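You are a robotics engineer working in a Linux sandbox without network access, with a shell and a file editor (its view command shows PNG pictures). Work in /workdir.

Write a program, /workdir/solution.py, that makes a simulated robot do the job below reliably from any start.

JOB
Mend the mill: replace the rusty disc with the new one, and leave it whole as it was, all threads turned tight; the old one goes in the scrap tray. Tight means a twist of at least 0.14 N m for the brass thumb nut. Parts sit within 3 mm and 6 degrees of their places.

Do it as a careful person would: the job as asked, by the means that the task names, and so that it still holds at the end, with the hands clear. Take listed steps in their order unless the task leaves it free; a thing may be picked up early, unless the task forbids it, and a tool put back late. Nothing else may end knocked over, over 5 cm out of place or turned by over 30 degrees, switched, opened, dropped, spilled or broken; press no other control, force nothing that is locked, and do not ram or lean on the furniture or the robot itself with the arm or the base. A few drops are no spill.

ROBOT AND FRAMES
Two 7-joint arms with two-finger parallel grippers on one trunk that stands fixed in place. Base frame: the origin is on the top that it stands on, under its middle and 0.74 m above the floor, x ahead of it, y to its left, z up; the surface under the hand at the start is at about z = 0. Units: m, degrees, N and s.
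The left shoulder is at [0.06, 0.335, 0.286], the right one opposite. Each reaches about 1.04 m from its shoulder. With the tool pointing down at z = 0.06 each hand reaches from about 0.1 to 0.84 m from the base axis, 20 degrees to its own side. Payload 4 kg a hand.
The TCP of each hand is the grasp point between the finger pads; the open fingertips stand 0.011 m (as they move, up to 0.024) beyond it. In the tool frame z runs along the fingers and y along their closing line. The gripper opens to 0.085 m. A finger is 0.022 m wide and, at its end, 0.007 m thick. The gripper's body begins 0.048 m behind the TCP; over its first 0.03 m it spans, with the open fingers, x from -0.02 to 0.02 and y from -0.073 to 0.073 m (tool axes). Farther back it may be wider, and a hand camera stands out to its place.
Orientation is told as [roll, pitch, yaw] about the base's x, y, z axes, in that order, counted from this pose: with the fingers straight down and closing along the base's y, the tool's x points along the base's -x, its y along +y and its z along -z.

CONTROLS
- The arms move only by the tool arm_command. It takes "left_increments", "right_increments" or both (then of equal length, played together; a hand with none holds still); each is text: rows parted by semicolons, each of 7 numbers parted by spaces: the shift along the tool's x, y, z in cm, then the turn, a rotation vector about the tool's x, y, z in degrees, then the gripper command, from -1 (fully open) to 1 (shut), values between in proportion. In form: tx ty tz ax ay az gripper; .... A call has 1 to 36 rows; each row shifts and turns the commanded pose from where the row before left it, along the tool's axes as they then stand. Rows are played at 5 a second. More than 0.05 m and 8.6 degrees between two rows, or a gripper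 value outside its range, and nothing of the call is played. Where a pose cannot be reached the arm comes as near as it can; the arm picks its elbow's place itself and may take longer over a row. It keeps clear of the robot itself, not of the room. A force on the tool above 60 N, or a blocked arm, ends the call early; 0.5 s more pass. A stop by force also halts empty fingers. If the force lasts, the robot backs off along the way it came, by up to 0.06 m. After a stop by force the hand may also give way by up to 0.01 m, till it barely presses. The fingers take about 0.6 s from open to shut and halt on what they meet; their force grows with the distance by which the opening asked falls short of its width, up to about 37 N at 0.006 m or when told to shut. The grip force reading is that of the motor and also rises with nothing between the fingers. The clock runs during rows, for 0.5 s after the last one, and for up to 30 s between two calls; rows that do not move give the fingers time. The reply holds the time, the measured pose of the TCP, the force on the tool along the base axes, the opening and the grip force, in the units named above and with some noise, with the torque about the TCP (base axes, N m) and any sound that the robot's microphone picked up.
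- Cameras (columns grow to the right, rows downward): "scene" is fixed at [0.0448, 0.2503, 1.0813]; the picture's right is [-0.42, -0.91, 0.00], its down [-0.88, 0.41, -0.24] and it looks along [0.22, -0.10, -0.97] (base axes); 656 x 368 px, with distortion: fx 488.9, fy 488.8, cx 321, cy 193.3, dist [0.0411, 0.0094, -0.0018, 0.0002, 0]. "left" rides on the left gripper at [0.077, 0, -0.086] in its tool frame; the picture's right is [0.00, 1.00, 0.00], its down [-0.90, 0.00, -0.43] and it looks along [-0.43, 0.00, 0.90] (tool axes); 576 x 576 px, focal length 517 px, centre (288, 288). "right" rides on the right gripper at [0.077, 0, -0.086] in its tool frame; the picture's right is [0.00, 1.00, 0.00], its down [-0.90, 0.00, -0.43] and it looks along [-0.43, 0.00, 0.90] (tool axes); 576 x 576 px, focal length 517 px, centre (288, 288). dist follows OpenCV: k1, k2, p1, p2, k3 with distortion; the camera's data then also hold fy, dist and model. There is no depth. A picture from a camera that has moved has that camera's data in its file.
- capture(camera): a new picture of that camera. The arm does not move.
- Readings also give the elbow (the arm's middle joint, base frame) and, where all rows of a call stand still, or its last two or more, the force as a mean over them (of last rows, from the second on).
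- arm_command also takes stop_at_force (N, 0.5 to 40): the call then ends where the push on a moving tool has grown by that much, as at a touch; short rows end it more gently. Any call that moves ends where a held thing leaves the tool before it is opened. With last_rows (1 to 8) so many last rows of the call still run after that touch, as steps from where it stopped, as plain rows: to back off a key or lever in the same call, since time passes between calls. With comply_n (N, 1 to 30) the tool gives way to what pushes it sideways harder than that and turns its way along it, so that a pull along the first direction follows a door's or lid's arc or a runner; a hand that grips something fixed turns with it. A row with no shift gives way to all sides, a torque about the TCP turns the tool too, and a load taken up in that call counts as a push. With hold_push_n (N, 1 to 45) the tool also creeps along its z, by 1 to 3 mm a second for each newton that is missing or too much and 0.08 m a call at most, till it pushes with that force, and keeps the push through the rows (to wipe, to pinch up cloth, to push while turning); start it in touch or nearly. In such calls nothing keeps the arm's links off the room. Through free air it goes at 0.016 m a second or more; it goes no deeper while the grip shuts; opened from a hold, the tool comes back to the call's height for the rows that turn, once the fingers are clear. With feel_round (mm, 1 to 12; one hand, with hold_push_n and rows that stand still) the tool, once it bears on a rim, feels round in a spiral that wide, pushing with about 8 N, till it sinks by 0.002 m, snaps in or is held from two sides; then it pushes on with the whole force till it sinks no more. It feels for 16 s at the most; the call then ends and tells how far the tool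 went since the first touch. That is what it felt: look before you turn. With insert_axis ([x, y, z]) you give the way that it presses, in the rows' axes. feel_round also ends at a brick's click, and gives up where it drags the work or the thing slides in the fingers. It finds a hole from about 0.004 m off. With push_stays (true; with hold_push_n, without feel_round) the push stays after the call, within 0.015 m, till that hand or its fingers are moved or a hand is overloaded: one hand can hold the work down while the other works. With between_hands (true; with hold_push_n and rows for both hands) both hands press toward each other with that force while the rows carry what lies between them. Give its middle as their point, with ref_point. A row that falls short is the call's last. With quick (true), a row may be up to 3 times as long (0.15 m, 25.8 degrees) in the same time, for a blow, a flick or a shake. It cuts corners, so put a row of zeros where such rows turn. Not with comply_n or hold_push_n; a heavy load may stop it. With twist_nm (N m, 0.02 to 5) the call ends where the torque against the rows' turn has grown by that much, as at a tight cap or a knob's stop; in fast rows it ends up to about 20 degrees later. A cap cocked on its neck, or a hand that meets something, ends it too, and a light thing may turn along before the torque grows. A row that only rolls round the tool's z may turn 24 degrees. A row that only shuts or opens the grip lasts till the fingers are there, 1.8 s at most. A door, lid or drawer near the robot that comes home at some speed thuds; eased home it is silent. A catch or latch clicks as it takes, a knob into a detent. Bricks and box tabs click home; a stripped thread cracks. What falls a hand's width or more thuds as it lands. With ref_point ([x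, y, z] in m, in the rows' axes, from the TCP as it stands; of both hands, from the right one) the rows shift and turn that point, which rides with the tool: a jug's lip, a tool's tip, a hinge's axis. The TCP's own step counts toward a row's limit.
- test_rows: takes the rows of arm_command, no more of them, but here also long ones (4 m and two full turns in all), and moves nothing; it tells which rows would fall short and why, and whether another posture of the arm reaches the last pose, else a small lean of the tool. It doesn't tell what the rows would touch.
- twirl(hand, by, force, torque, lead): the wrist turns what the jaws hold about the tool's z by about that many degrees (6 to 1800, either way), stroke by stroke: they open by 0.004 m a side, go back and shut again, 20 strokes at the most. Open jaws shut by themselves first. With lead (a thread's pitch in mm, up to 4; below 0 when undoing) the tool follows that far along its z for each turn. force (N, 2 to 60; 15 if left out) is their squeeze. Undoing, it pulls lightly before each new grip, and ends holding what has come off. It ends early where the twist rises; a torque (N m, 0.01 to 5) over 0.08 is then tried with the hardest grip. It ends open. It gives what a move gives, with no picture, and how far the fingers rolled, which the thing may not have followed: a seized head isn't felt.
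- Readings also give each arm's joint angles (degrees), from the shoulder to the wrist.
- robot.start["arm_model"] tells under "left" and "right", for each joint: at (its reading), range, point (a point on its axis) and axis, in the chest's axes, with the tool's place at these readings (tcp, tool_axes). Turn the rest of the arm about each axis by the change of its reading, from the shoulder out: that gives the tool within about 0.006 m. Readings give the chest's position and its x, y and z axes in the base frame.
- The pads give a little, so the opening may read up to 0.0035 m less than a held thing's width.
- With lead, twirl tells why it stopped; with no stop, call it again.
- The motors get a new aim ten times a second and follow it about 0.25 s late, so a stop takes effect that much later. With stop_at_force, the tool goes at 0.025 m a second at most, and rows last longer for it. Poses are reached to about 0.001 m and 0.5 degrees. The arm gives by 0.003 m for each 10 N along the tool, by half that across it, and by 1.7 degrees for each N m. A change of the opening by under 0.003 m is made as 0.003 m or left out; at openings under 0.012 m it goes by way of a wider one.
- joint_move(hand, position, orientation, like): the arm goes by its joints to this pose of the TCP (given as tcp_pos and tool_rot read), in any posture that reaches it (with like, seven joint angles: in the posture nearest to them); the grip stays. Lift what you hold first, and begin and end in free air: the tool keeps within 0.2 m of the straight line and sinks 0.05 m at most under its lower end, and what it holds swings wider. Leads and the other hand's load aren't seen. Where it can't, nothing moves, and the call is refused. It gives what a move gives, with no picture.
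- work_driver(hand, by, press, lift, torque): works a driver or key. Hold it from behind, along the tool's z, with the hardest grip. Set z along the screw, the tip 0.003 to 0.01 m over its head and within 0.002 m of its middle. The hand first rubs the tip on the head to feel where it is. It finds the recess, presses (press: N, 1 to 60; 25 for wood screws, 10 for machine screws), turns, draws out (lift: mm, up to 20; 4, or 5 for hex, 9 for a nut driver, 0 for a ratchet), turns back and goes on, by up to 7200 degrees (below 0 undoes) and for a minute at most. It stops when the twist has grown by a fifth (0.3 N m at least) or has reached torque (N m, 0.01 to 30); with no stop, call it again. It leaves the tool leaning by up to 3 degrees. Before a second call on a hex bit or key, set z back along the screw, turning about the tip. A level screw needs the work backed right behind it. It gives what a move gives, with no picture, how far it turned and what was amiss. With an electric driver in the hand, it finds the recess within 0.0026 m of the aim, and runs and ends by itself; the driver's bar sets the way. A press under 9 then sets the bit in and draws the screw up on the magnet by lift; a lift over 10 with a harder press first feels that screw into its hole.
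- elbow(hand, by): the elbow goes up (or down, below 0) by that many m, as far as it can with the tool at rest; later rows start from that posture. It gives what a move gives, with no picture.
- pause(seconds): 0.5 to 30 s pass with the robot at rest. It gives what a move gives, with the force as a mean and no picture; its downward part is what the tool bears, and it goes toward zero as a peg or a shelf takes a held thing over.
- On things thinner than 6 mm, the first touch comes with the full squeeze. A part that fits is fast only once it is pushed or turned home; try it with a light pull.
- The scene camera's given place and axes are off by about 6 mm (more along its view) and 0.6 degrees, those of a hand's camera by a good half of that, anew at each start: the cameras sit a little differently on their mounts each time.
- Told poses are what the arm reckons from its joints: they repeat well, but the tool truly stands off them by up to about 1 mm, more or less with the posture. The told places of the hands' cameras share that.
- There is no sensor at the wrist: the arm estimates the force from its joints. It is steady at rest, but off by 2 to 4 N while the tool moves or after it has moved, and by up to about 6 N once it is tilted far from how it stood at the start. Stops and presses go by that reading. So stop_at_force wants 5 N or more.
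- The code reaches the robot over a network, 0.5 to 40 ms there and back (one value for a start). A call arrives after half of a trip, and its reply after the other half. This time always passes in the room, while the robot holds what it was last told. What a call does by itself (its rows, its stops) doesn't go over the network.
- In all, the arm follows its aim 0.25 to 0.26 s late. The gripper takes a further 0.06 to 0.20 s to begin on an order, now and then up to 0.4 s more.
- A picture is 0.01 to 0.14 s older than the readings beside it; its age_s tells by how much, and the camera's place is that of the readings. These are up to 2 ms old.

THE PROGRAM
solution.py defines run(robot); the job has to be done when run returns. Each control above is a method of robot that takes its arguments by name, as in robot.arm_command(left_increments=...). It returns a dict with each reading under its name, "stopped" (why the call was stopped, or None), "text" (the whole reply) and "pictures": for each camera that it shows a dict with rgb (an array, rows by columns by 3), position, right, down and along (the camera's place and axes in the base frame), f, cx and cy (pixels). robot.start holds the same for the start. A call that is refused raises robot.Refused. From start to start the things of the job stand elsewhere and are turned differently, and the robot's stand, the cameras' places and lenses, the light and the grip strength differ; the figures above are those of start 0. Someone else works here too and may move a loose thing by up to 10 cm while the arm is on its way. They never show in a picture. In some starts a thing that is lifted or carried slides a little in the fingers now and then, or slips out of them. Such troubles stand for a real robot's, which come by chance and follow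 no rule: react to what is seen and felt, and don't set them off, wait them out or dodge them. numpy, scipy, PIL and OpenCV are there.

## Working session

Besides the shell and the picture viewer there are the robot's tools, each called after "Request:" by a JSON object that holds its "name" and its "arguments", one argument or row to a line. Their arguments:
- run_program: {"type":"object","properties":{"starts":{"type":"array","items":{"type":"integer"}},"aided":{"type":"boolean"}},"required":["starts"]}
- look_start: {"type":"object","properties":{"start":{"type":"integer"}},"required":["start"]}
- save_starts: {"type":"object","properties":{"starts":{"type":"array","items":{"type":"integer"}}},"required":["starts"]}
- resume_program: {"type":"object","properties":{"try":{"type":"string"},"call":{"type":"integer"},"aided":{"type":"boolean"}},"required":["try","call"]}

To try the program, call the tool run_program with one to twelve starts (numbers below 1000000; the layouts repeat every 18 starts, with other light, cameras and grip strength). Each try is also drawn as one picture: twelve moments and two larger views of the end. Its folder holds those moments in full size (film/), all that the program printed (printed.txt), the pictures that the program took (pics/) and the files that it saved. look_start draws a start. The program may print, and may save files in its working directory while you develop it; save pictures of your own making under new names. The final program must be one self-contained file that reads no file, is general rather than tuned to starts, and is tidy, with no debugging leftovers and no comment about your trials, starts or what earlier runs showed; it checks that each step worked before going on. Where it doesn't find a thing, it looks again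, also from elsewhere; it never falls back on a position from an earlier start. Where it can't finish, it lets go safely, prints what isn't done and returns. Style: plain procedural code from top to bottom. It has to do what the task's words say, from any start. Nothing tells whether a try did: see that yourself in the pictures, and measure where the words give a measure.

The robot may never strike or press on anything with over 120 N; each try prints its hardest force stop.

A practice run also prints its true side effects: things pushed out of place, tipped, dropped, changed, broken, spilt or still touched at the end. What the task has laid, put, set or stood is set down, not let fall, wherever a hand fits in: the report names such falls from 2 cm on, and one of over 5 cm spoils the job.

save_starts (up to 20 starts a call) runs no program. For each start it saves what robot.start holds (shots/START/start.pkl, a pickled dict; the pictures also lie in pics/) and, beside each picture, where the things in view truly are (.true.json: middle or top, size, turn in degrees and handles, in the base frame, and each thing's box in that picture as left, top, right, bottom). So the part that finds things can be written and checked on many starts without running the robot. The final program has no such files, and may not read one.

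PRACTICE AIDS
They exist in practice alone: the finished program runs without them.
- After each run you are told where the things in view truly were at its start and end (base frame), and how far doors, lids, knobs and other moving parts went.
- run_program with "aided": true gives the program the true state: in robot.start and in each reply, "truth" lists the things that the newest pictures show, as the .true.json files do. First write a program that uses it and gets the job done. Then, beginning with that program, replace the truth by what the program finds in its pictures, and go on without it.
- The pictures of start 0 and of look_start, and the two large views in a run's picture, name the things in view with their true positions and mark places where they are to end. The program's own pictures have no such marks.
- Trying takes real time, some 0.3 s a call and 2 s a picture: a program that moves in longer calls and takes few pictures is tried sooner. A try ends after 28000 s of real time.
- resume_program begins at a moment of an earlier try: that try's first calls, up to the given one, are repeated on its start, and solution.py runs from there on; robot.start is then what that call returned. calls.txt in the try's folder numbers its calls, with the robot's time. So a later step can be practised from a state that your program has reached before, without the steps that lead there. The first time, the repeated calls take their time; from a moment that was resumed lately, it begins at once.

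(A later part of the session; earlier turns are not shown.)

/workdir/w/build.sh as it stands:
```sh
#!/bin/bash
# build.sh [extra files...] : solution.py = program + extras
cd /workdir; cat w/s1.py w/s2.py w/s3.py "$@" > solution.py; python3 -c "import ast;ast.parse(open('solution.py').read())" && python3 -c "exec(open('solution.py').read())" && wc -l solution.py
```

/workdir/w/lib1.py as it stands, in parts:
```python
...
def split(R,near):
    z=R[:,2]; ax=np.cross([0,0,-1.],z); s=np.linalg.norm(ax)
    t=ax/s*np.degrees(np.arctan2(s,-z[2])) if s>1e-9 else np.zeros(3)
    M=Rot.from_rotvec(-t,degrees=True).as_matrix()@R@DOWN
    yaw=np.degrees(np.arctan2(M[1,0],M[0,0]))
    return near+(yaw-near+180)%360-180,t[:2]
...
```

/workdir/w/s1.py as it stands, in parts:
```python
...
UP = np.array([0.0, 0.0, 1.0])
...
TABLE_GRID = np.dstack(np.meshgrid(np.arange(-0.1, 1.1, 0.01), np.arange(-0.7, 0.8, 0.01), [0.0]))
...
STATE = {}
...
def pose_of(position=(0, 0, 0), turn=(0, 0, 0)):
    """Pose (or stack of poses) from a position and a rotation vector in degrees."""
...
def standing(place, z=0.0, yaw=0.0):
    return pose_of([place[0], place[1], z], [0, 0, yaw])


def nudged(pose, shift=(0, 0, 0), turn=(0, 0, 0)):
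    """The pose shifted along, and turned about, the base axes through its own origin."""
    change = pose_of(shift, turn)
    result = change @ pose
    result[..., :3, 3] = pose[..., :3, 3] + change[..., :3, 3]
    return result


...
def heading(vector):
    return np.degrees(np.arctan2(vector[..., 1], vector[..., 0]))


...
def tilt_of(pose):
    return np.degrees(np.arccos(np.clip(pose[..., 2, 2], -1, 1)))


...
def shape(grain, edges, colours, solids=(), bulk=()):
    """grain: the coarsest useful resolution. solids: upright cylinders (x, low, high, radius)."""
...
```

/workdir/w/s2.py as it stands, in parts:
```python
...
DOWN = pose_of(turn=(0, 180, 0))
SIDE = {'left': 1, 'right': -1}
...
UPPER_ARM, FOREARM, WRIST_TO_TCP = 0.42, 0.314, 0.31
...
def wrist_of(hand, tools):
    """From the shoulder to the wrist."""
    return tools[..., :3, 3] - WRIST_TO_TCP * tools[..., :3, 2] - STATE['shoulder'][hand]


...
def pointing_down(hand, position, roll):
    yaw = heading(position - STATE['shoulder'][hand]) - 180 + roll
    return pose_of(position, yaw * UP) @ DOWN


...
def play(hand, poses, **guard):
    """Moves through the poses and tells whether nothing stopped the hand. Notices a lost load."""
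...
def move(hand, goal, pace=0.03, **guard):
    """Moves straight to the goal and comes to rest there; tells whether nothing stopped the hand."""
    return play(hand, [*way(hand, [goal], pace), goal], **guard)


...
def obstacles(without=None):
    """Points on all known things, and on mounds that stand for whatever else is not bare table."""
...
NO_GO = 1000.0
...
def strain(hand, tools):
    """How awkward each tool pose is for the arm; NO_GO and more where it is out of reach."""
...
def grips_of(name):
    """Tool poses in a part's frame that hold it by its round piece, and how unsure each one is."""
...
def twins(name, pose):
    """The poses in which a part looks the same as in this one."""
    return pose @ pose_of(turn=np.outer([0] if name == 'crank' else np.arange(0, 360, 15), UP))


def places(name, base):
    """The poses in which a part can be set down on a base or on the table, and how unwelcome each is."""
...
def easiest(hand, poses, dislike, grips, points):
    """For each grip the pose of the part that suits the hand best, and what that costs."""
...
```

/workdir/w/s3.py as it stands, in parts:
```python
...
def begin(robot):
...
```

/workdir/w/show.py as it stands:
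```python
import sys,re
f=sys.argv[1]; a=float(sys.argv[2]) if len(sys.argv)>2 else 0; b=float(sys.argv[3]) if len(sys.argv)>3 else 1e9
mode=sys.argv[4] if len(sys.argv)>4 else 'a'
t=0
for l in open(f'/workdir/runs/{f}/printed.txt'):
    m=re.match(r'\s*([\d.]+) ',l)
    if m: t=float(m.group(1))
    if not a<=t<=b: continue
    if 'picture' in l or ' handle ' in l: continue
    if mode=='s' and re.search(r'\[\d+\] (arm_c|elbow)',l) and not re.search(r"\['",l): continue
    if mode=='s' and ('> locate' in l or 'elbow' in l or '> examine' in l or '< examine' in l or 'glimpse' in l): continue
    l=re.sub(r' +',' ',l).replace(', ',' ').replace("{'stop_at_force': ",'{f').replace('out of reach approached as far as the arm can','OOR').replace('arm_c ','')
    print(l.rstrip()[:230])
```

```bash
cd /workdir && python3 w/show.py 019_start1 0 2000 s | grep -v "track\|find\|measure_load" | cut -c1-200; tail -30 runs/019_start1/printed.txt | cut -c1-250; ls runs/019_start1
```

```text
 0.0 > survey []
 0.0 > park [right [0.34 0.3 0. ]]
 21.9 > park [left [ 0.34 -0.12 0. ]]
 38.8 > park [right [0.349 0.112 0. ]]
 72.2 - calibrate [[view view view view view view] arr(11200 4 4)] = True [ 0.71 0.28 -7.44] [0.13 0.33 0.2 ] 3.5s
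 86.6 > bring [nut table]
 86.6 > pick_up [nut table]
 86.6 > unscrew []
 86.6 > reach_for [left nut (-0.0 0.0 29.0 y-87.1 t180.0)]
 233.0 [106] l 10 {f6} [326.6 140.7 141.8] [-0.2 -0.1 -94.6] F [-0.4 -1.8 -1.0] w 0.0293 q [65 19 38 123 -17 43 -101] e [124 205 682] ['stopped in row 4 (left hand): the force on the tool changed by a
 254.1 < unscrew = left 5.5s
 254.1 < pick_up = table 5.5s
 254.1 > set_down [table]
 287.1 [141] l 5 {f6} [181.2 -19.4 28.5] [-0.1 1.0 93.7] F [0.1 -1.5 1.0] w 0.0293 q [70 35 0 122 0 21 15] e [148 102 627] ['stopped in row 5 (left hand): the force on the tool changed by as much as w
 292.0 > bring [crank rest]
 325.4 > pick_up [crank rest]
 325.4 > plan_move [crank rest]
 325.4 < plan_move = [left (-0.0 0.0 54.7 y150.0 t180.0) rest]
 325.4 > reach_for [left crank (-0.0 0.0 54.7 y150.0 t180.0)]
 340.5 < pick_up = rest
 340.5 > set_down [rest]
 357.6 [188] l 19 {f6} [369.7 444.8 69.1] [-0.9 -0.3 -165.4] F [-0.2 0.7 1.2] w 0.0253 q [-11 27 10 126 -8 26 14] e [248 373 660] ['stopped in row 19 (left hand): the force on the tool changed by as m
 362.6 > bring [old disc tray]
 362.6 > park [left [0.327 0.141 0. ]]
 394.6 - calibrate [[view view view view view view] arr(11200 4 4)] = True [ 4.61 1.6 -0.04] [0.19 0.18 0.09] 2.7s
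 416.1 > pick_up [old disc tray]
 416.1 > plan_move [old disc tray]
 416.1 < plan_move = [right (9.7 0.0 44.0 y180.0 t135.0) tray]
 416.1 > reach_for [right old disc (9.7 0.0 44.0 y180.0 t135.0)]
 442.1 < pick_up = tray
 442.1 > set_down [tray]
 450.7 [244] r 16 [344.7 -56.2 181.5] [0.8 39.7 -86.7] F [0.1 -1.2 1.5] w 0.018 q [-37 52 -85 127 47 26 20] e [317 -540 544] ['the right upper arm leant on something up to 53 N' 'hardest press of base
 450.7 > recover [old disc the right hand was held up on its way]
Trying again: the right hand was held up on its way.
 450.7 > set_down [tray]
 460.5 [251] r 2 [345.5 -56.8 181.2] [0.8 39.7 -86.8] F [0.8 -0.6 1.8] w 0.018 q [-6 20 -26 128 -57 35 124] e [206 -353 680] ['hardest press of base trunk or arm so far: 35 N' 'stops so far: 1']
 472.9 [265] r 9 [365.1 -239.8 182.6] [0.4 45.2 -60.3] F [-0.7 1.2 -0.4] w 0.018 q [-25 33 -16 107 -26 72 144] e [265 -434 638] ['hardest press of base trunk or arm so far: 35 N' 'stops so far: 1']
 483.1 [273] r 24 {f10} [364.6 -238.8 70.9] [0.4 45.2 -60.3] F [-2.0 -0.6 0.7] w 0.018 q [-24 47 -15 111 -26 57 151] e [338 -462 571] ['hardest press of base trunk or arm so far: 35 N' 'stops so far: 
 485.9 [274] r 11 {f6} [364.4 -238.8 48.3] [0.1 45.3 -60.6] F [-0.7 -0.2 1.8] w 0.018 q [-24 50 -15 110 -26 54 152] e [353 -467 554] ['hardest press of base trunk or arm so far: 35 N' 'stops so far: 1
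 486.8 [275] r 1 [364.4 -238.8 48.2] [0.1 45.2 -60.6] F [-0.6 0.2 1.0] w 0.042 q [-24 50 -15 110 -26 54 152] e [353 -467 554] ['hardest press of base trunk or arm so far: 35 N' 'stops so far: 1']
 490.7 [276] r 17 {f10} [392.4 -288.2 104.8] [0.1 45.2 -60.6] F [-0.6 0.7 3.0] w 0.0425 q [-28 45 -14 102 -22 68 149] e [321 -475 582] ['hardest press of base trunk or arm so far: 35 N' 'stops so far:
 490.7 > bring [new disc mill]
 492.0 [278] r 1 [392.3 -288.1 104.6] [0.1 45.2 -60.6] F [-0.7 0.7 3.1] w 0.0851 q [-28 45 -14 102 -22 68 149] e [322 -475 581] ['hardest press of base trunk or arm so far: 35 N' 'stops so far: 1']
 499.7 [285] r 11 [405.6 -57.4 159.5] [0.0 -0.1 -31.1] F [-1.3 0.0 1.3] w 0.0851 q [30 27 -10 100 6 52 104] e [230 -236 659] ['hardest press of base trunk or arm so far: 35 N' 'stops so far: 1']
 503.3 [287] r 15 [405.6 -57.2 159.9] [0.1 0.0 -141.2] F [-0.9 -0.8 3.3] w 0.0851 q [50 27 18 101 -10 53 10] e [187 -182 658] ['hardest press of base trunk or arm so far: 35 N' 'stops so far: 1']
 506.9 [289] r 15 [405.9 -57.6 160.2] [0.0 0.1 108.9] F [-0.2 0.3 1.5] w 0.0851 q [69 32 47 101 -27 58 -82] e [146 -116 638] ['hardest press of base trunk or arm so far: 35 N' 'stops so far: 1']
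 509.5 > pick_up [new disc mill]
 509.5 > plan_move [new disc mill]
 509.5 < plan_move = [right (-0.0 0.0 49.7 y180.0 t180.0) mill]
 509.5 > reach_for [right new disc (-0.0 0.0 49.7 y180.0 t180.0)]
 515.1 [294] r 15 [400.0 -59.3 128.9] [0.1 0.0 -135.1] F [0.5 0.4 -0.5] w 0.0851 q [29 30 -13 103 9 47 -2] e [246 -233 651] ['hardest press of base trunk or arm so far: 35 N' 'stops so far: 1']
 516.2 [295] r 1 [400.1 -59.3 129.0] [0.1 0.0 -135.1] F [0.5 0.4 -0.6] w 0.0416 q [29 30 -13 103 9 47 -2] e [246 -233 651] ['hardest press of base trunk or arm so far: 35 N' 'stops so far: 1']
 517.1 [296] r 2 {f10} [400.1 -59.3 129.0] [0.1 0.0 -135.1] F [0.4 0.4 -0.5] w 0.0416 q [29 30 -13 103 9 47 -2] e [246 -233 651] ['hardest press of base trunk or arm so far: 35 N' 'stops so far: 1']
 521.3 [298] r 18 {f10} [399.9 -59.3 49.4] [0.1 -0.1 -135.1] F [-1.3 -1.3 1.9] w 0.0416 q [31 38 -10 107 11 35 -4] e [286 -200 616] ['hardest press of base trunk or arm so far: 35 N' 'stops so far: 1'
 522.4 [300] r 2 {f10} [400.0 -59.2 49.7] [0.1 0.0 -135.1] F [-1.3 -1.3 1.9] w 0.0416 q [31 38 -10 107 11 35 -4] e [286 -200 616] ['hardest press of base trunk or arm so far: 35 N' 'stops so far: 1']
 523.5 [301] r 1 [399.5 -59.5 49.5] [0.1 0.0 -135.1] F [-0.7 -1.1 2.7] w 0.0167 q [31 38 -10 107 11 34 -4] e [286 -200 616] ['hardest press of base trunk or arm so far: 35 N' 'stops so far: 1']
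 523.5 < pick_up = mill
 523.5 > set_down [mill]
 526.8 [302] r 14 {f10} [399.5 -59.9 111.5] [0.1 0.0 -135.2] F [-1.3 -1.1 1.2] w 0.0167 q [29 31 -12 104 9 44 -2] e [254 -226 644] ['hardest press of base trunk or arm so far: 35 N' 'stops so far: 1']
 527.7 [303] r 2 [399.3 -60.0 111.1] [0.1 0.0 -135.1] F [-1.5 -1.3 1.2] w 0.0167 q [29 31 -12 104 9 44 -2] e [254 -226 644] ['hardest press of base trunk or arm so far: 35 N' 'stops so far: 1']
 531.3 [305] r 15 {f10} [400.2 -59.5 179.6] [0.1 0.0 -135.2] F [-1.6 0.0 0.4] w 0.0167 q [28 25 -14 99 7 55 0] e [222 -249 666] ['hardest press of base trunk or arm so far: 35 N' 'stops so far: 1']
 533.9 [306] r 10 [327.5 141.3 178.6] [-0.2 0.2 -116.0] F [-0.2 -0.1 1.4] w 0.0167 q [49 39 -18 76 12 65 -5] e [234 -133 613] ['hardest press of base trunk or arm so far: 35 N' 'stops so far: 1']
 536.4 [309] r 3 {f10} [327.8 140.3 171.3] [0.3 -0.1 -116.1] F [-0.6 -1.3 1.2] w 0.0167 q [57 38 -5 77 3 64 0] e [204 -114 617] ['hardest press of base trunk or arm so far: 35 N' 'stops so far: 1']
 542.3 [310] r 27 {f6} [327.2 140.7 99.4] [0.2 -0.1 -116.0] F [-0.3 -2.1 1.8] w 0.0167 q [57 43 -5 82 4 54 0] e [220 -90 593] ['hardest press of base trunk or arm so far: 35 N' 'stops so far: 1' 'stop
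 543.2 [311] r 1 [327.1 140.7 99.3] [0.2 -0.1 -116.0] F [-0.3 -1.6 1.3] w 0.042 q [57 43 -5 82 4 54 0] e [220 -90 592] ['hardest press of base trunk or arm so far: 35 N' 'stops so far: 1']
 547.3 [312] r 18 {f10} [327.1 140.9 179.4] [0.2 -0.1 -116.0] F [-1.9 -0.5 1.9] w 0.042 q [57 37 -5 77 4 65 0] e [203 -117 619] ['hardest press of base trunk or arm so far: 35 N' 'stops so far: 1']
 547.3 > bring [crank mill]
 549.5 [314] r 1 [327.1 140.9 179.0] [0.2 -0.1 -116.0] F [-2.0 -0.6 1.9] w 0.0851 q [57 37 -5 77 4 65 0] e [203 -117 619] ['hardest press of base trunk or arm so far: 35 N' 'stops so far: 1']
 552.8 [315] r 14 [327.7 141.1 340.0] [0.3 0.0 -9.4] F [-0.7 -0.6 0.2] w 0.0851 q [45 35 -32 55 18 93 99] e [235 -160 628] ['hardest press of base trunk or arm so far: 35 N' 'stops so far: 1']
 567.1 [329] r 15 [327.8 141.2 339.7] [-0.3 0.0 -119.2] F [-1.2 -0.8 0.7] w 0.0851 q [61 32 3 55 -2 91 1] e [173 -132 640] ['hardest press of base trunk or arm so far: 35 N' 'stops so far: 1']
 570.7 [331] r 15 [328.1 141.5 340.4] [-0.1 -0.3 130.7] F [-0.8 -1.6 0.6] w 0.0851 q [72 33 26 56 -14 92 -100] e [134 -107 635] ['hardest press of base trunk or arm so far: 35 N' 'stops so far: 1']
 572.1 > pick_up [crank mill]
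 572.1 > plan_move [crank mill]
 572.1 > park [right [0.37 0.446 0.015]]
 577.9 [334] r 15 [328.4 141.4 340.2] [-0.1 -0.1 -119.3] F [-2.4 -1.6 1.5] w 0.0851 q [55 33 -10 54 5 92 -3] e [196 -143 637] ['hardest press of base trunk or arm so far: 35 N' 'stops so far: 1']
 582.6 [335] r 21 [361.9 -335.2 379.4] [-0.1 -0.3 179.9] F [0.5 0.6 -0.4] w 0.0851 q [15 -2 16 95 0 87 0] e [48 -339 705] ['hardest press of base trunk or arm so far: 35 N' 'stops so far: 1']
 582.6 < plan_move = [left (-0.0 0.0 54.7 y150.0 t180.0) mill]
 582.6 > reach_for [left crank (-0.0 0.0 54.7 y150.0 t180.0)]
 585.4 [337] l 11 [368.4 443.4 153.7] [-0.6 0.9 -164.6] F [-0.2 -0.5 -0.2] w 0.0416 q [-8 14 13 122 -4 42 9] e [167 351 692] ['hardest press of base trunk or arm so far: 35 N' 'stops so far: 1']
 586.3 [338] l 2 {f10} [368.6 443.7 149.3] [-0.6 0.9 -164.6] F [-0.6 0.3 1.1] w 0.0416 q [-8 15 13 122 -4 41 10] e [171 352 691] ['hardest press of base trunk or arm so far: 35 N' 'stops so far: 1']
 590.8 [340] l 18 {f10} [370.1 445.2 68.9] [-0.6 0.9 -164.6] F [-0.2 -0.3 -0.4] w 0.0416 q [-12 26 10 127 -9 25 14] e [245 375 661] ['hardest press of base trunk or arm so far: 35 N' 'stops so far: 1'
 591.8 [342] l 2 {f10} [370.0 445.0 69.1] [-0.8 1.4 -165.1] F [-0.2 -0.4 0.3] w 0.042 q [-12 26 10 128 -9 24 14] e [242 375 662] ['hardest press of base trunk or arm so far: 35 N' 'stops so far: 1']
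 592.8 [343] l 1 [370.1 445.1 69.1] [-0.8 1.4 -165.1] F [-0.3 -0.6 0.4] w 0.0253 q [-12 26 10 128 -9 24 14] e [242 375 662] ['hardest press of base trunk or arm so far: 35 N' 'stops so far: 1']
 592.8 < pick_up = mill
 592.8 > set_down [mill]
 595.9 [344] l 13 {f10} [370.1 445.1 125.9] [-0.8 1.5 -165.1] F [0.2 -1.9 -1.3] w 0.0253 q [-9 18 12 124 -5 35 11] e [189 358 685] ['hardest press of base trunk or arm so far: 35 N' 'stops so far: 1']
 596.8 [345] l 2 [369.9 445.0 125.7] [-0.8 1.5 -165.1] F [0.2 -2.0 -1.3] w 0.0253 q [-9 18 12 124 -5 35 11] e [189 358 685] ['hardest press of base trunk or arm so far: 35 N' 'stops so far: 1']
 600.0 [347] l 13 {f10} [369.4 444.9 183.7] [-0.8 1.5 -165.1] F [-0.8 -1.1 -0.5] w 0.0253 q [-8 11 13 119 -2 47 8] e [141 347 698] ['hardest press of base trunk or arm so far: 35 N' 'stops so far: 1']
 603.3 [348] l 14 [327.0 141.6 183.2] [-0.2 0.4 -101.4] F [-0.3 -0.8 -0.9] w 0.0253 q [37 12 2 118 0 49 -113] e [134 279 696] ['hardest press of base trunk or arm so far: 35 N' 'stops so far: 1']
 604.6 [350] l 3 {f10} [326.3 141.2 177.3] [0.5 0.4 -101.4] F [0.2 -1.0 -0.2] w 0.0253 q [38 12 2 119 0 47 -113] e [135 278 697] ['hardest press of base trunk or arm so far: 35 N' 'stops so far: 1']
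 605.5 [351] l 2 [327.3 141.7 176.8] [0.5 0.4 -101.4] F [-0.4 -0.5 -2.3] w 0.0253 q [37 12 2 119 0 47 -113] e [136 277 697] ['hardest press of base trunk or arm so far: 35 N' 'stops so far: 1']
 606.4 [352] l 2 [327.0 141.9 177.5] [0.5 0.4 -101.4] F [-1.0 -0.3 -1.8] w 0.0253 q [37 12 2 119 0 47 -113] e [134 279 697] ['hardest press of base trunk or arm so far: 35 N' 'stops so far: 1']
 612.1 [353] l 26 {f6} [327.0 141.4 108.8] [0.5 0.4 -101.4] F [1.2 0.1 0.8] w 0.0253 q [37 20 2 125 0 33 -113] e [181 242 679] ['hardest press of base trunk or arm so far: 35 N' 'stops so far: 1' 'sto
 613.0 [354] l 1 [327.0 141.4 108.7] [0.5 0.4 -101.4] F [1.4 0.1 0.7] w 0.0416 q [37 20 2 125 0 33 -113] e [181 242 679] ['hardest press of base trunk or arm so far: 35 N' 'stops so far: 1']
 617.1 [355] l 18 {f10} [326.2 141.4 189.0] [0.5 0.4 -101.4] F [-0.6 0.4 -0.9] w 0.042 q [38 11 3 118 0 50 -113] e [128 283 699] ['hardest press of base trunk or arm so far: 35 N' 'stops so far: 1']
 617.1 > bring [nut mill]
 617.1 > pick_up [nut mill]
 617.1 > plan_move [nut mill]
 617.1 < plan_move = [left (-0.0 0.0 28.7 y180.0 t180.0) mill]
 617.1 > reach_for [left nut (-0.0 0.0 28.7 y180.0 t180.0)]
 619.6 [358] l 2 {f10} [326.2 141.4 193.6] [0.5 0.4 -101.4] F [0.0 -1.1 0.1] w 0.0416 q [38 10 3 117 0 51 -113] e [125 285 698] ['hardest press of base trunk or arm so far: 35 N' 'stops so far: 1']
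 624.2 [359] l 20 [181.5 -20.3 193.5] [-0.1 0.0 104.8] F [-0.5 -0.5 0.9] w 0.0416 q [45 19 -32 109 12 54 -8] e [160 236 684] ['hardest press of base trunk or arm so far: 35 N' 'stops so far: 1']
 629.8 [361] l 18 {f10} [181.4 -20.6 108.3] [-0.1 0.0 105.0] F [0.7 0.9 -0.5] w 0.0416 q [63 25 -9 116 6 37 -2] e [144 169 666] ['hardest press of base trunk or arm so far: 35 N' 'stops so far: 1']
 634.0 [363] l 18 {f10} [181.0 -20.0 28.4] [-0.1 0.0 105.0] F [0.5 -0.3 1.2] w 0.0416 q [66 36 -6 120 9 23 -5] e [165 105 626] ['hardest press of base trunk or arm so far: 35 N' 'stops so far: 1']
 635.1 [365] l 2 {f10} [181.0 -20.1 28.6] [-0.1 0.1 105.0] F [0.4 -0.1 1.2] w 0.0416 q [66 36 -6 120 9 23 -5] e [165 105 626] ['hardest press of base trunk or arm so far: 35 N' 'stops so far: 1']
 636.0 [366] l 1 [181.0 -20.1 28.6] [-0.1 0.1 105.0] F [0.4 -0.1 1.3] w 0.0299 q [66 36 -6 120 9 23 -5] e [165 105 626] ['hardest press of base trunk or arm so far: 35 N' 'stops so far: 1']
 636.0 < pick_up = mill 1.7s
 636.0 > set_down [mill]
 639.9 [367] l 17 {f10} [181.3 -20.4 103.7] [-0.1 0.1 105.0] F [0.0 -0.7 0.4] w 0.0299 q [63 26 -9 117 7 36 -2] e [146 166 663] ['hardest press of base trunk or arm so far: 35 N' 'stops so far: 1']
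 640.8 [368] l 2 [181.3 -20.2 103.4] [-0.1 0.1 105.0] F [0.0 -0.7 0.3] w 0.0299 q [63 26 -9 117 7 36 -2] e [148 166 663] ['hardest press of base trunk or arm so far: 35 N' 'stops so far: 1']
 645.5 [370] l 20 {f10} [181.6 -20.3 193.5] [-0.1 0.1 105.0] F [-0.1 -1.2 -0.3] w 0.0299 q [61 16 -11 109 4 53 0] e [122 227 689] ['hardest press of base trunk or arm so far: 35 N' 'stops so far: 1']
 648.0 [371] l 10 [326.0 141.1 193.7] [-0.3 0.8 139.3] F [0.3 -0.9 -0.8] w 0.0299 q [37 10 2 118 0 50 5] e [123 288 699] ['hardest press of base trunk or arm so far: 35 N' 'stops so far: 1']
 650.6 [373] l 10 {f10} [326.9 140.2 152.2] [0.1 0.1 139.3] F [0.0 -1.3 0.9] w 0.0299 q [39 15 4 121 -1 43 7] e [151 264 691] ['hardest press of base trunk or arm so far: 35 N' 'stops so far: 1']
 652.2 [374] l 6 {f6} [326.6 140.8 142.7] [0.0 0.0 139.3] F [1.4 -1.1 0.3] w 0.0297 q [38 16 4 122 -2 41 7] e [156 259 689] ['hardest press of base trunk or arm so far: 35 N' 'stops so far: 1' 'stoppe
 653.3 [375] l 1 [326.6 140.8 142.6] [0.0 0.0 139.3] F [1.5 -1.2 -0.1] w 0.042 q [38 16 4 122 -2 41 7] e [156 259 689] ['hardest press of base trunk or arm so far: 35 N' 'stops so far: 1']
 657.5 [376] l 18 {f10} [327.5 140.5 222.9] [0.0 0.1 139.2] F [0.9 0.4 -0.4] w 0.042 q [38 8 4 114 0 57 6] e [112 295 702] ['hardest press of base trunk or arm so far: 35 N' 'stops so far: 1']
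 657.5 > tighten []
 657.5 > reach_for [left nut (-0.1 0.1 29.0 y-115.4 t180.0)]
 659.9 [378] l 9 [327.2 139.8 223.4] [-0.3 -0.1 -156.4] F [0.3 -1.0 -0.5] w 0.042 q [44 8 10 113 -1 57 -56] e [110 289 701] ['hardest press of base trunk or arm so far: 35 N' 'stops so far: 1']
 660.8 [379] l 2 {f10} [327.2 139.8 223.4] [-0.3 -0.1 -156.5] F [0.3 -1.0 -0.6] w 0.042 q [44 8 10 113 -1 57 -56] e [110 289 701] ['hardest press of base trunk or arm so far: 35 N' 'stops so far: 1']
 665.1 [381] l 18 {f10} [327.3 140.2 142.6] [-0.3 -0.1 -156.5] F [-0.1 -0.3 0.6] w 0.042 q [42 16 9 122 -4 41 -54] e [154 251 688] ['hardest press of base trunk or arm so far: 35 N' 'stops so far: 1']
 666.1 [383] l 2 {f10} [327.4 140.0 142.9] [-0.3 -0.1 -156.5] F [-0.1 -0.2 0.5] w 0.042 q [42 16 9 122 -4 41 -54] e [153 251 687] ['hardest press of base trunk or arm so far: 35 N' 'stops so far: 1']
 689.5 [384] twirl l 1 {'by': 360 'lead': 1.25 'torque': 0.2} [327.8 140.5 142.3] [0.0 -0.3 23.5] F [0.0 -1.1 -0.6] w 0.0451 q [-9 30 -61 120 35 49 83] e [261 373 652] ['hardest press of base trunk or
 690.8 [385] l 1 [327.8 140.5 142.3] [0.0 -0.3 23.5] F [0.0 -1.2 -0.7] w 0.042 q [-9 30 -61 120 35 49 83] e [261 373 652] ['hardest press of base trunk or arm so far: 35 N' 'stops so far: 1']
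 696.4 [387] l 23 [326.8 140.5 141.5] [0.3 -0.2 -156.5] F [-1.4 -0.7 -0.2] w 0.042 q [24 17 -12 122 5 40 -64] e [176 282 687] ['hardest press of base trunk or arm so far: 35 N' 'stops so far: 1']
 719.5 [388] twirl l 1 {'by': 360 'lead': 1.25 'torque': 0.2} [326.8 139.7 140.4] [0.2 0.0 23.5] F [0.2 0.5 -0.5] w 0.0451 q [-8 29 -60 120 35 49 83] e [261 369 653] ['hardest press of base trunk or a
 720.7 [389] l 1 [326.8 139.7 140.3] [0.2 0.0 23.5] F [0.1 0.6 -0.5] w 0.042 q [-8 29 -60 120 35 49 83] e [261 368 653] ['hardest press of base trunk or arm so far: 35 N' 'stops so far: 1']
 726.3 [391] l 23 [327.2 141.1 140.8] [0.0 -0.2 -156.0] F [0.6 0.3 -1.1] w 0.042 q [25 17 -11 122 4 41 -64] e [175 280 686] ['hardest press of base trunk or arm so far: 35 N' 'stops so far: 1']
 749.4 [392] twirl l 1 {'by': 360 'lead': 1.25 'torque': 0.2} [326.9 139.4 140.0] [0.1 -0.2 24.1] F [0.8 -1.2 0.6] w 0.0451 q [-8 29 -60 121 35 49 82] e [261 368 654] ['hardest press of base trunk or 
 750.6 [393] l 1 [326.9 139.4 140.0] [0.1 -0.2 24.1] F [0.8 -1.2 0.5] w 0.042 q [-8 29 -60 121 35 49 82] e [261 368 654] ['hardest press of base trunk or arm so far: 35 N' 'stops so far: 1']
 756.2 [395] l 23 [328.1 140.3 139.4] [-0.1 0.0 -156.4] F [0.4 0.0 -0.1] w 0.042 q [26 17 -11 121 5 40 -64] e [176 279 687] ['hardest press of base trunk or arm so far: 35 N' 'stops so far: 1']
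 779.3 [396] twirl l 1 {'by': 360 'lead': 1.25 'torque': 0.2} [328.2 139.9 138.3] [0.2 0.1 23.2] F [-0.7 -1.2 0.2] w 0.0451 q [-9 30 -60 120 35 49 83] e [266 371 650] ['hardest press of base trunk or 
 780.5 [397] l 1 [328.2 139.9 138.2] [0.2 0.1 23.2] F [-0.8 -1.1 0.2] w 0.042 q [-9 30 -60 120 35 49 83] e [266 371 650] ['hardest press of base trunk or arm so far: 35 N' 'stops so far: 1']
 786.1 [399] l 23 [328.0 140.0 138.7] [-0.2 0.0 -156.0] F [0.4 -0.1 -0.3] w 0.042 q [26 18 -11 121 5 40 -65] e [177 278 686] ['hardest press of base trunk or arm so far: 35 N' 'stops so far: 1']
 809.2 [400] twirl l 1 {'by': 360 'lead': 1.25 'torque': 0.2} [328.1 139.7 137.9] [-0.1 -0.3 23.8] F [0.4 -0.8 0.2] w 0.0451 q [-8 30 -60 121 35 48 82] e [263 369 653] ['hardest press of base trunk or
 810.4 [401] l 1 [328.1 139.7 137.9] [-0.1 -0.3 23.8] F [0.3 -0.9 0.1] w 0.042 q [-8 30 -60 121 35 48 82] e [263 369 653] ['hardest press of base trunk or arm so far: 35 N' 'stops so far: 1']
 816.0 [403] l 23 [326.8 140.4 136.7] [0.2 0.2 -156.5] F [0.4 -0.4 0.4] w 0.042 q [26 17 -10 122 5 39 -64] e [177 278 687] ['hardest press of base trunk or arm so far: 35 N' 'stops so far: 1']
 847.0 [404] twirl l 1 {'by': 360 'lead': 1.25 'torque': 0.2} [328.4 138.8 135.4] [0.5 -0.3 87.4] F [0.6 -1.0 -0.2] w 0.0451 q [2 24 -42 120 23 43 32] e [227 330 671] ['hardest press of base trunk or 
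 848.2 [405] l 1 [328.3 138.8 135.4] [0.5 -0.3 87.4] F [0.6 -1.1 -0.2] w 0.042 q [2 24 -42 120 23 43 32] e [228 330 671] ['hardest press of base trunk or arm so far: 35 N' 'stops so far: 1']
 852.2 [407] l 15 [328.5 139.5 135.5] [0.0 -0.3 -156.4] F [0.9 -0.4 -0.1] w 0.042 q [25 18 -11 122 5 40 -64] e [180 277 684] ['hardest press of base trunk or arm so far: 35 N' 'stops so far: 1']
 864.5 [408] twirl l 1 {'by': 30 'lead': 1.25 'torque': 0.25} [329.0 139.4 135.5] [0.0 -0.3 -170.0] F [0.8 0.6 -1.2] w 0.0451 q [23 18 -14 121 6 40 -52] e [184 282 685] ['hardest press of base trunk o
 865.7 [409] l 1 [329.0 139.3 135.5] [0.0 -0.3 -170.0] F [1.1 0.5 -1.3] w 0.0425 q [23 18 -14 121 6 40 -52] e [184 282 685] ['hardest press of base trunk or arm so far: 35 N' 'stops so far: 1']
 869.8 [410] l 18 {f10} [328.9 138.9 215.9] [0.0 -0.3 -170.1] F [0.1 -0.3 -0.4] w 0.0425 q [21 10 -15 113 3 56 -48] e [131 308 700] ['hardest press of base trunk or arm so far: 35 N' 'stops so far: 1'
 869.8 > park [left [0.328 0.139 0. ]]
 871.7 [411] l 7 [329.8 139.3 215.4] [0.1 0.0 143.7] F [-0.4 -0.4 1.2] w 0.0425 q [16 10 -21 113 4 56 -4] e [135 314 699] ['hardest press of base trunk or arm so far: 35 N' 'stops so far: 1']
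 875.6 [412] l 17 [323.4 484.3 380.2] [0.0 0.2 -150.3] F [0.9 -0.2 -0.8] w 0.0425 q [-17 -1 12 94 0 86 0] e [48 332 706] ['hardest press of base trunk or arm so far: 35 N' 'stops so far: 1']
The mill is mended.
 750.6   [393] arm_c l 1  [326.9, 139.4, 140.0] [0.1, -0.2, 24.1] F [0.8, -1.2, 0.5] w 0.042 q [-8, 29, -60, 121, 35, 49, 82] e [261, 368, 654] ['hardest press of base, trunk or arm so far: 35 N', 'stops so far: 1']
 750.6   [394] picture left
 750.6   - track [view mill 0.45] = True (327.7 140.0 0.0 y-70.9 t0.0) q 0.92 TRUE c(318 184 59) y-71.0 t0 z[0.0, 0.118] 
 750.6   - track [view nut 0.25] = True (327.8 140.0 110.5 y-70.9 t0.0) q 0.58 s0.63 TRUE c(329 140 119) y175.0 t0 z[0.11, 0.128] 
 756.2   [395] arm_c l 23  [328.1, 140.3, 139.4] [-0.1, 0.0, -156.4] F [0.4, 0.0, -0.1] w 0.042 q [26, 17, -11, 121, 5, 40, -64] e [176, 279, 687] ['hardest press of base, trunk or arm so far: 35 N', 'stops so far: 1']
 779.3   [396] twirl l 1 {'by': 360, 'lead': 1.25, 'torque': 0.2} [328.2, 139.9, 138.3] [0.2, 0.1, 23.2] F [-0.7, -1.2, 0.2] w 0.0451 q [-9, 30, -60, 120, 35, 49, 83] e [266, 371, 650] ['hardest press of base, trunk or arm so far: 35 N', 'stops so fa
 780.5   [397] arm_c l 1  [328.2, 139.9, 138.2] [0.2, 0.1, 23.2] F [-0.8, -1.1, 0.2] w 0.042 q [-9, 30, -60, 120, 35, 49, 83] e [266, 371, 650] ['hardest press of base, trunk or arm so far: 35 N', 'stops so far: 1']
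 780.5   [398] picture left
 780.5   - track [view mill 0.45] = True (327.7 140.3 0.0 y-70.9 t0.0) q 0.89 TRUE c(318 184 59) y-71.0 t0 z[0.0, 0.118] 
 780.5   - track [view nut 0.25] = True (327.7 140.3 109.4 y-70.9 t0.0) q 0.63 s0.70 TRUE c(329 140 118) y175.0 t0 z[0.109, 0.127] 
 786.1   [399] arm_c l 23  [328.0, 140.0, 138.7] [-0.2, 0.0, -156.0] F [0.4, -0.1, -0.3] w 0.042 q [26, 18, -11, 121, 5, 40, -65] e [177, 278, 686] ['hardest press of base, trunk or arm so far: 35 N', 'stops so far: 1']
 809.2   [400] twirl l 1 {'by': 360, 'lead': 1.25, 'torque': 0.2} [328.1, 139.7, 137.9] [-0.1, -0.3, 23.8] F [0.4, -0.8, 0.2] w 0.0451 q [-8, 30, -60, 121, 35, 48, 82] e [263, 369, 653] ['hardest press of base, trunk or arm so far: 35 N', 'stops so f
 810.4   [401] arm_c l 1  [328.1, 139.7, 137.9] [-0.1, -0.3, 23.8] F [0.3, -0.9, 0.1] w 0.042 q [-8, 30, -60, 121, 35, 48, 82] e [263, 369, 653] ['hardest press of base, trunk or arm so far: 35 N', 'stops so far: 1']
 810.4   [402] picture left
 810.4   - track [view mill 0.45] = True (327.9 140.0 0.0 y-70.9 t0.0) q 0.86 TRUE c(318 184 59) y-70.0 t0 z[0.0, 0.118] 
 810.4   - track [view nut 0.25] = True (328.0 140.0 108.2 y-70.9 t0.0) q 0.63 s0.66 TRUE c(329 140 117) y175.0 t0 z[0.108, 0.126] 
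 816.0   [403] arm_c l 23  [326.8, 140.4, 136.7] [0.2, 0.2, -156.5] F [0.4, -0.4, 0.4] w 0.042 q [26, 17, -10, 122, 5, 39, -64] e [177, 278, 687] ['hardest press of base, trunk or arm so far: 35 N', 'stops so far: 1']
 847.0   [404] twirl l 1 {'by': 360, 'lead': 1.25, 'torque': 0.2} [328.4, 138.8, 135.4] [0.5, -0.3, 87.4] F [0.6, -1.0, -0.2] w 0.0451 q [2, 24, -42, 120, 23, 43, 32] e [227, 330, 671] ['hardest press of base, trunk or arm so far: 35 N', 'stops so fa
 848.2   [405] arm_c l 1  [328.3, 138.8, 135.4] [0.5, -0.3, 87.4] F [0.6, -1.1, -0.2] w 0.042 q [2, 24, -42, 120, 23, 43, 32] e [228, 330, 671] ['hardest press of base, trunk or arm so far: 35 N', 'stops so far: 1']
 848.2   [406] picture left
 848.2   - track [view mill 0.45] = True (328.4 139.0 0.0 y-70.9 t0.0) q 0.95 TRUE c(318 183 59) y-70.0 t0 z[0.0, 0.118] 
 848.2   - track [view nut 0.25] = True (328.3 139.1 106.7 y-70.9 t0.0) q 0.67 s0.74 TRUE c(329 139 116) y179.0 t0 z[0.107, 0.125] 
 852.2   [407] arm_c l 15  [328.5, 139.5, 135.5] [0.0, -0.3, -156.4] F [0.9, -0.4, -0.1] w 0.042 q [25, 18, -11, 122, 5, 40, -64] e [180, 277, 684] ['hardest press of base, trunk or arm so far: 35 N', 'stops so far: 1']
 864.5   [408] twirl l 1 {'by': 30, 'lead': 1.25, 'torque': 0.25} [329.0, 139.4, 135.5] [0.0, -0.3, -170.0] F [0.8, 0.6, -1.2] w 0.0451 q [23, 18, -14, 121, 6, 40, -52] e [184, 282, 685] ['hardest press of base, trunk or arm so far: 35 N', 'stops so 
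 865.7   [409] arm_c l 1  [329.0, 139.3, 135.5] [0.0, -0.3, -170.0] F [1.1, 0.5, -1.3] w 0.0425 q [23, 18, -14, 121, 6, 40, -52] e [184, 282, 685] ['hardest press of base, trunk or arm so far: 35 N', 'stops so far: 1']
 869.8   [410] arm_c l 18 {'stop_at_force': 10} [328.9, 138.9, 215.9] [0.0, -0.3, -170.1] F [0.1, -0.3, -0.4] w 0.0425 q [21, 10, -15, 113, 3, 56, -48] e [131, 308, 700] ['hardest press of base, trunk or arm so far: 35 N', 'stops so far: 1']
 869.8 > park [left [0.328 0.139 0.   ]] 
 871.7   [411] arm_c l 7  [329.8, 139.3, 215.4] [0.1, 0.0, 143.7] F [-0.4, -0.4, 1.2] w 0.0425 q [16, 10, -21, 113, 4, 56, -4] e [135, 314, 699] ['hardest press of base, trunk or arm so far: 35 N', 'stops so far: 1']
 875.6   [412] arm_c l 17  [323.4, 484.3, 380.2] [0.0, 0.2, -150.3] F [0.9, -0.2, -0.8] w 0.0425 q [-17, -1, 12, 94, 0, 86, 0] e [48, 332, 706] ['hardest press of base, trunk or arm so far: 35 N', 'stops so far: 1']
The mill is mended.
calls.txt
film
film.png
pics
printed.txt
solution.py
```

```bash
cd /workdir && cat > w/p1.py <<'E'
exec(open('/workdir/w/s1.py').read()); exec(open('/workdir/w/s2.py').read()); exec(open('/workdir/w/s3.py').read())
mill=standing([.2637,.2309],0,-95.5)
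STATE.update(at={'mill':mill,'old disc':nudged(mill,[0,0,.05]),'tray':standing([.309,-.18],0,-90),'new disc':standing([.352,0]),'rest':standing([.32,.495],0,-90),'crank':standing([.32,.495],.015,-150),'nut':standing([.18,.02])},
 bare=np.ones(TABLE_GRID.shape[:2],bool),shoulder={'left':np.array([.06,.335,.286]),'right':np.array([.06,-.335,.286])},working='right',sure=set())
name='old disc'; hand='right'
grips,doubts=grips_of(name)
starts,costs=easiest(hand,twins(name,STATE['at'][name]),0.0,grips,obstacles())
ends,more=easiest(hand,*places(name,'tray'),grips,obstacles(without=name))
for g,d,c,m,s,e in zip(grips,doubts,costs,more,starts,ends):
    if c<NO_GO: print(np.round(g[:3,3]*1000,1),'%.0f'%tilt_of(g),'d %.1f c %.1f m %.1f'%(d,c,m), 'strain %.1f %.1f'%(strain(hand,s@g),strain(hand,e@g)))
E
python3 w/p1.py
```

```text
[-9.  0. 49.] 135 d 4.0 c 5.1 m 2.3 strain 2.4 2.3
[-6.1  0.  51.8] 135 d 5.0 c 5.1 m 2.3 strain 2.4 2.3
[-11.8   0.   46.1] 135 d 5.0 c 5.1 m 2.3 strain 2.4 2.3
[-5.9  0.  47.7] 142 d 2.5 c 1.7 m 1.6 strain 1.7 1.6
[-7.7  0.  50.1] 142 d 4.0 c 1.7 m 1.6 strain 1.7 1.6
[-2.7  0.  50.1] 142 d 3.5 c 1.7 m 1.6 strain 1.7 1.6
[-4.5  0.  52.5] 142 d 5.0 c 1.7 m 1.6 strain 1.7 1.6
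[-9.1  0.  45.2] 142 d 3.5 c 1.7 m 1.6 strain 1.7 1.6
[-10.9   0.   47.6] 142 d 5.0 c 1.7 m 1.6 strain 1.7 1.6
[-4.8  0.  48.4] 150 d 2.5 c 1.2 m 1.0 strain 1.2 1.0
[-6.3  0.  51. ] 150 d 4.0 c 1.2 m 1.0 strain 1.2 1.0
[-1.4  0.  50.4] 150 d 3.5 c 1.2 m 1.0 strain 1.2 1.0
[-2.9  0.  53. ] 150 d 5.0 c 1.2 m 1.0 strain 1.2 1.0
[-8.3  0.  46.4] 150 d 3.5 c 1.2 m 1.0 strain 1.2 1.0
[-9.8  0.  49. ] 150 d 5.0 c 1.2 m 1.0 strain 1.2 1.0
[-3.7  0.  48.9] 158 d 1.9 c 0.7 m 0.6 strain 0.7 0.6
[-4.9  0.  51.7] 158 d 3.4 c 0.7 m 0.6 strain 0.7 0.6
[-0.   0.  50.5] 158 d 2.9 c 0.7 m 0.6 strain 0.7 0.6
[-1.2  0.  53.2] 158 d 4.4 c 0.7 m 0.6 strain 0.7 0.6
[-7.4  0.  47.4] 158 d 2.9 c 0.7 m 0.6 strain 0.7 0.6
[-8.5  0.  50.2] 158 d 4.4 c 0.7 m 0.6 strain 0.7 0.6
[-2.5  0.  49.4] 165 d 1.2 c 0.4 m 0.3 strain 0.4 0.3
[-3.3  0.  52.2] 165 d 2.8 c 0.4 m 0.3 strain 0.4 0.3
[ 1.4  0.  50.4] 165 d 2.2 c 0.4 m 0.3 strain 0.4 0.3
[ 0.6  0.  53.3] 165 d 3.8 c 0.4 m 0.3 strain 0.4 0.3
[-6.4  0.  48.3] 165 d 2.2 c 0.4 m 0.3 strain 0.4 0.3
[-7.1  0.  51.2] 165 d 3.8 c 0.4 m 0.3 strain 0.4 0.3
[-1.3  0.  49.6] 172 d 0.6 c 0.1 m 0.1 strain 0.1 0.1
[-1.7  0.  52.6] 172 d 2.1 c 0.1 m 0.1 strain 0.1 0.1
[ 2.7  0.  50.1] 172 d 1.6 c 0.1 m 0.1 strain 0.1 0.1
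[ 2.3  0.  53.1] 172 d 3.1 c 0.1 m 0.1 strain 0.1 0.1
[-5.2  0.  49.1] 172 d 1.6 c 0.1 m 0.1 strain 0.1 0.1
[-5.6  0.  52. ] 172 d 3.1 c 0.1 m 0.1 strain 0.1 0.1
[-0.   0.  49.7] 180 d 0.0 c 0.0 m 0.0 strain 0.0 0.0
[-0.   0.  52.7] 180 d 1.5 c 0.0 m 0.0 strain 0.0 0.0
[ 4.   0.  49.7] 180 d 1.0 c 0.0 m 0.0 strain 0.0 0.0
[ 4.   0.  52.7] 180 d 2.5 c 0.0 m 0.0 strain 0.0 0.0
[-4.   0.  49.7] 180 d 1.0 c 0.0 m 0.0 strain 0.0 0.0
[-4.   0.  52.7] 180 d 2.5 c 0.0 m 0.0 strain 0.0 0.0
[ 1.3  0.  49.6] 172 d 0.6 c 0.1 m 0.3 strain 0.1 0.3
[ 1.7  0.  52.6] 172 d 2.1 c 0.1 m 0.3 strain 0.1 0.3
[ 5.2  0.  49.1] 172 d 1.6 c 0.1 m 0.3 strain 0.1 0.3
[ 5.6  0.  52. ] 172 d 3.1 c 0.1 m 0.3 strain 0.1 0.3
[-2.7  0.  50.1] 172 d 1.6 c 0.1 m 0.3 strain 0.1 0.3
[-2.3  0.  53.1] 172 d 3.1 c 0.1 m 0.3 strain 0.1 0.3
[ 2.5  0.  49.4] 165 d 1.2 c 0.3 m 0.5 strain 0.3 0.5
[ 3.3  0.  52.2] 165 d 2.8 c 0.3 m 0.5 strain 0.3 0.5
[ 6.4  0.  48.3] 165 d 2.2 c 0.3 m 0.5 strain 0.3 0.5
[ 7.1  0.  51.2] 165 d 3.8 c 0.3 m 0.5 strain 0.3 0.5
[-1.4  0.  50.4] 165 d 2.2 c 0.3 m 0.5 strain 0.3 0.5
[-0.6  0.  53.3] 165 d 3.8 c 0.3 m 0.5 strain 0.3 0.5
[ 3.7  0.  48.9] 158 d 1.9 c 0.6 m 0.8 strain 0.6 0.8
[ 4.9  0.  51.7] 158 d 3.4 c 0.6 m 0.8 strain 0.6 0.8
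[ 7.4  0.  47.4] 158 d 2.9 c 0.6 m 0.8 strain 0.6 0.8
[ 8.5  0.  50.2] 158 d 4.4 c 0.6 m 0.8 strain 0.6 0.8
[ 0.   0.  50.5] 158 d 2.9 c 0.6 m 0.8 strain 0.6 0.8
[ 1.2  0.  53.2] 158 d 4.4 c 0.6 m 0.8 strain 0.6 0.8
[ 4.8  0.  48.4] 150 d 2.5 c 1.0 m 1.3 strain 1.0 1.3
[ 6.3  0.  51. ] 150 d 4.0 c 1.0 m 1.3 strain 1.0 1.3
[ 8.3  0.  46.4] 150 d 3.5 c 1.0 m 1.3 strain 1.0 1.3
[ 9.8  0.  49. ] 150 d 5.0 c 1.0 m 1.3 strain 1.0 1.3
[ 1.4  0.  50.4] 150 d 3.5 c 1.0 m 1.3 strain 1.0 1.3
[ 2.9  0.  53. ] 150 d 5.0 c 1.0 m 1.3 strain 1.0 1.3
[ 5.9  0.  47.7] 143 d 2.5 c 1.6 m 1.8 strain 1.6 1.8
[ 7.7  0.  50.1] 143 d 4.0 c 1.6 m 1.8 strain 1.6 1.8
[ 9.1  0.  45.2] 143 d 3.5 c 1.6 m 1.8 strain 1.6 1.8
[10.9  0.  47.6] 143 d 5.0 c 1.6 m 1.8 strain 1.6 1.8
[ 2.7  0.  50.1] 143 d 3.5 c 1.6 m 1.8 strain 1.6 1.8
[ 4.5  0.  52.5] 143 d 5.0 c 1.6 m 1.8 strain 1.6 1.8
[ 6.8  0.  46.8] 135 d 2.5 c 2.3 m 2.6 strain 2.3 2.6
[ 9.  0. 49.] 135 d 4.0 c 2.3 m 2.6 strain 2.3 2.6
[ 9.7  0.  44. ] 135 d 3.5 c 2.4 m 2.6 strain 2.3 2.6
[11.8  0.  46.1] 135 d 5.0 c 2.4 m 2.6 strain 2.3 2.6
[ 4.   0.  49.7] 135 d 3.5 c 2.3 m 2.6 strain 2.3 2.6
[ 6.1  0.  51.8] 135 d 5.0 c 2.3 m 2.6 strain 2.3 2.6
[ 7.7  0.  45.9] 128 d 2.5 c 9.6 m 3.4 strain 3.1 3.4
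[10.1  0.  47.7] 128 d 4.0 c 4.8 m 3.4 strain 3.1 3.4
[ 5.2  0.  49.1] 128 d 3.5 c 6.9 m 3.5 strain 3.1 3.5
[ 7.6  0.  50.9] 128 d 5.0 c 3.4 m 3.5 strain 3.1 3.5
```

```bash
cd /workdir && cp solution.py w/sol_019.py && mkdir -p w/v1 && cp w/s1.py w/s2.py w/s3.py w/dbg.py w/v1/ && cat > w/j1.py <<'E'

def joints_for(hand, tools):
    wrist = wrist_of(hand, tools)
    span = np.linalg.norm(wrist, axis=-1)
    def corner(a, b, c):
        return np.degrees(np.arccos(np.clip((a * a + b * b - c * c) / (2 * a * b), -1, 1)))
    swing = heading(wrist)
    shoulder = np.degrees(np.arccos(wrist[..., 2] / span)) - corner(UPPER_ARM, span, FOREARM)
    elbow = 180 - corner(UPPER_ARM, FOREARM, span)
    forearm = pose_of(turn=swing[..., None] * UP) @ pose_of(turn=(shoulder + elbow)[..., None] * [0, 1, 0])
    rest = np.swapaxes(forearm, -1, -2) @ tools
    s = SIDE[hand]
    return np.stack([-s * swing, shoulder, 0 * swing, elbow, s * heading(rest[..., :3, 2]), tilt_of(rest),
                     -s * heading(rest[..., 2, :3])], -1)

def jm(hand, goal):
    q = joints_for(hand, goal); t0 = STATE['reply']['t']
    rot = Rotation.from_matrix((goal @ DOWN)[:3, :3]).as_euler('xyz', degrees=True)
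    try:
        r = STATE['reply'] = STATE['robot'].joint_move(hand=hand, position=goal[:3, 3].tolist(), orientation=rot.tolist(), like=q.tolist())
    except STATE['robot'].Refused as e:
        print('REFUSED', np.round(goal[:3, 3], 3), np.round(q), e); return
    STATE['aim'][hand] = goal
    print('dt %.1f' % (r['t'] - t0), 'goal', np.round(goal[:3, 3], 4), np.round(rot, 1), 'got', r[hand + '_tcp_pos'], r[hand + '_tool_rot'], '\n   like', np.round(q), 'q', r[hand + '_joint angles'], r['stopped'], [l for l in r['text'].split('\n') if not l.startswith(('left_', 'right_', 'chest', 't:', 'truth'))])

def run(robot):
    begin(robot)
    h = 'right'
    P = lambda x, y, z, roll=0: pointing_down(h, np.array([x, y, z]), roll)
    for g in (P(.36, -.335, .38), P(.31, -.18, .2), P(.31, -.18, .2, 110), P(.31, -.18, .2, -110), P(.27, .2, .25), P(.31, -.18, .2), P(.62, -.1, .3), P(.31, -.18, .2), P(.15, -.02, .2, 60)):
        jm(h, g)
    for k in range(2):
        play(h, [STATE['aim'][h]]); print('still', STATE['reply'][h + '_tcp_pos'], STATE['reply'][h + '_tool_rot'], STATE['reply'][h + '_joint angles'])
    move(h, nudged(STATE['aim'][h], [0, 0, -0.05]), 0.005); print('down', STATE['reply'][h + '_tcp_pos'], STATE['reply'][h + '_tool_rot'], STATE['reply'][h + '_joint angles'])
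    for g in (nudged(P(.35, -.05, .25), turn=[45, 0, 0]), nudged(P(.35, -.05, .25), turn=[-45, 0, 0]), nudged(P(.35, -.05, .25), turn=[0, -45, 0]), nudged(P(.4, -.05, .25), turn=[0, 40, 0]), P(.35, -.05, .25), P(.351, -.05, .25), P(.351, -.05, .25), P(.36, -.335, .38)):
        jm(h, g)
    h = 'left'
    for g in (P(.32, .495, .2), P(.18, .02, .2, -100), P(.32, .495, .2, 160), P(.32, .495, .2, -160), P(.36, -.2, .3), P(.36, .335, .3)):
        jm(h, g)
E
w/build.sh w/j1.py
```

```text
1298 solution.py
```

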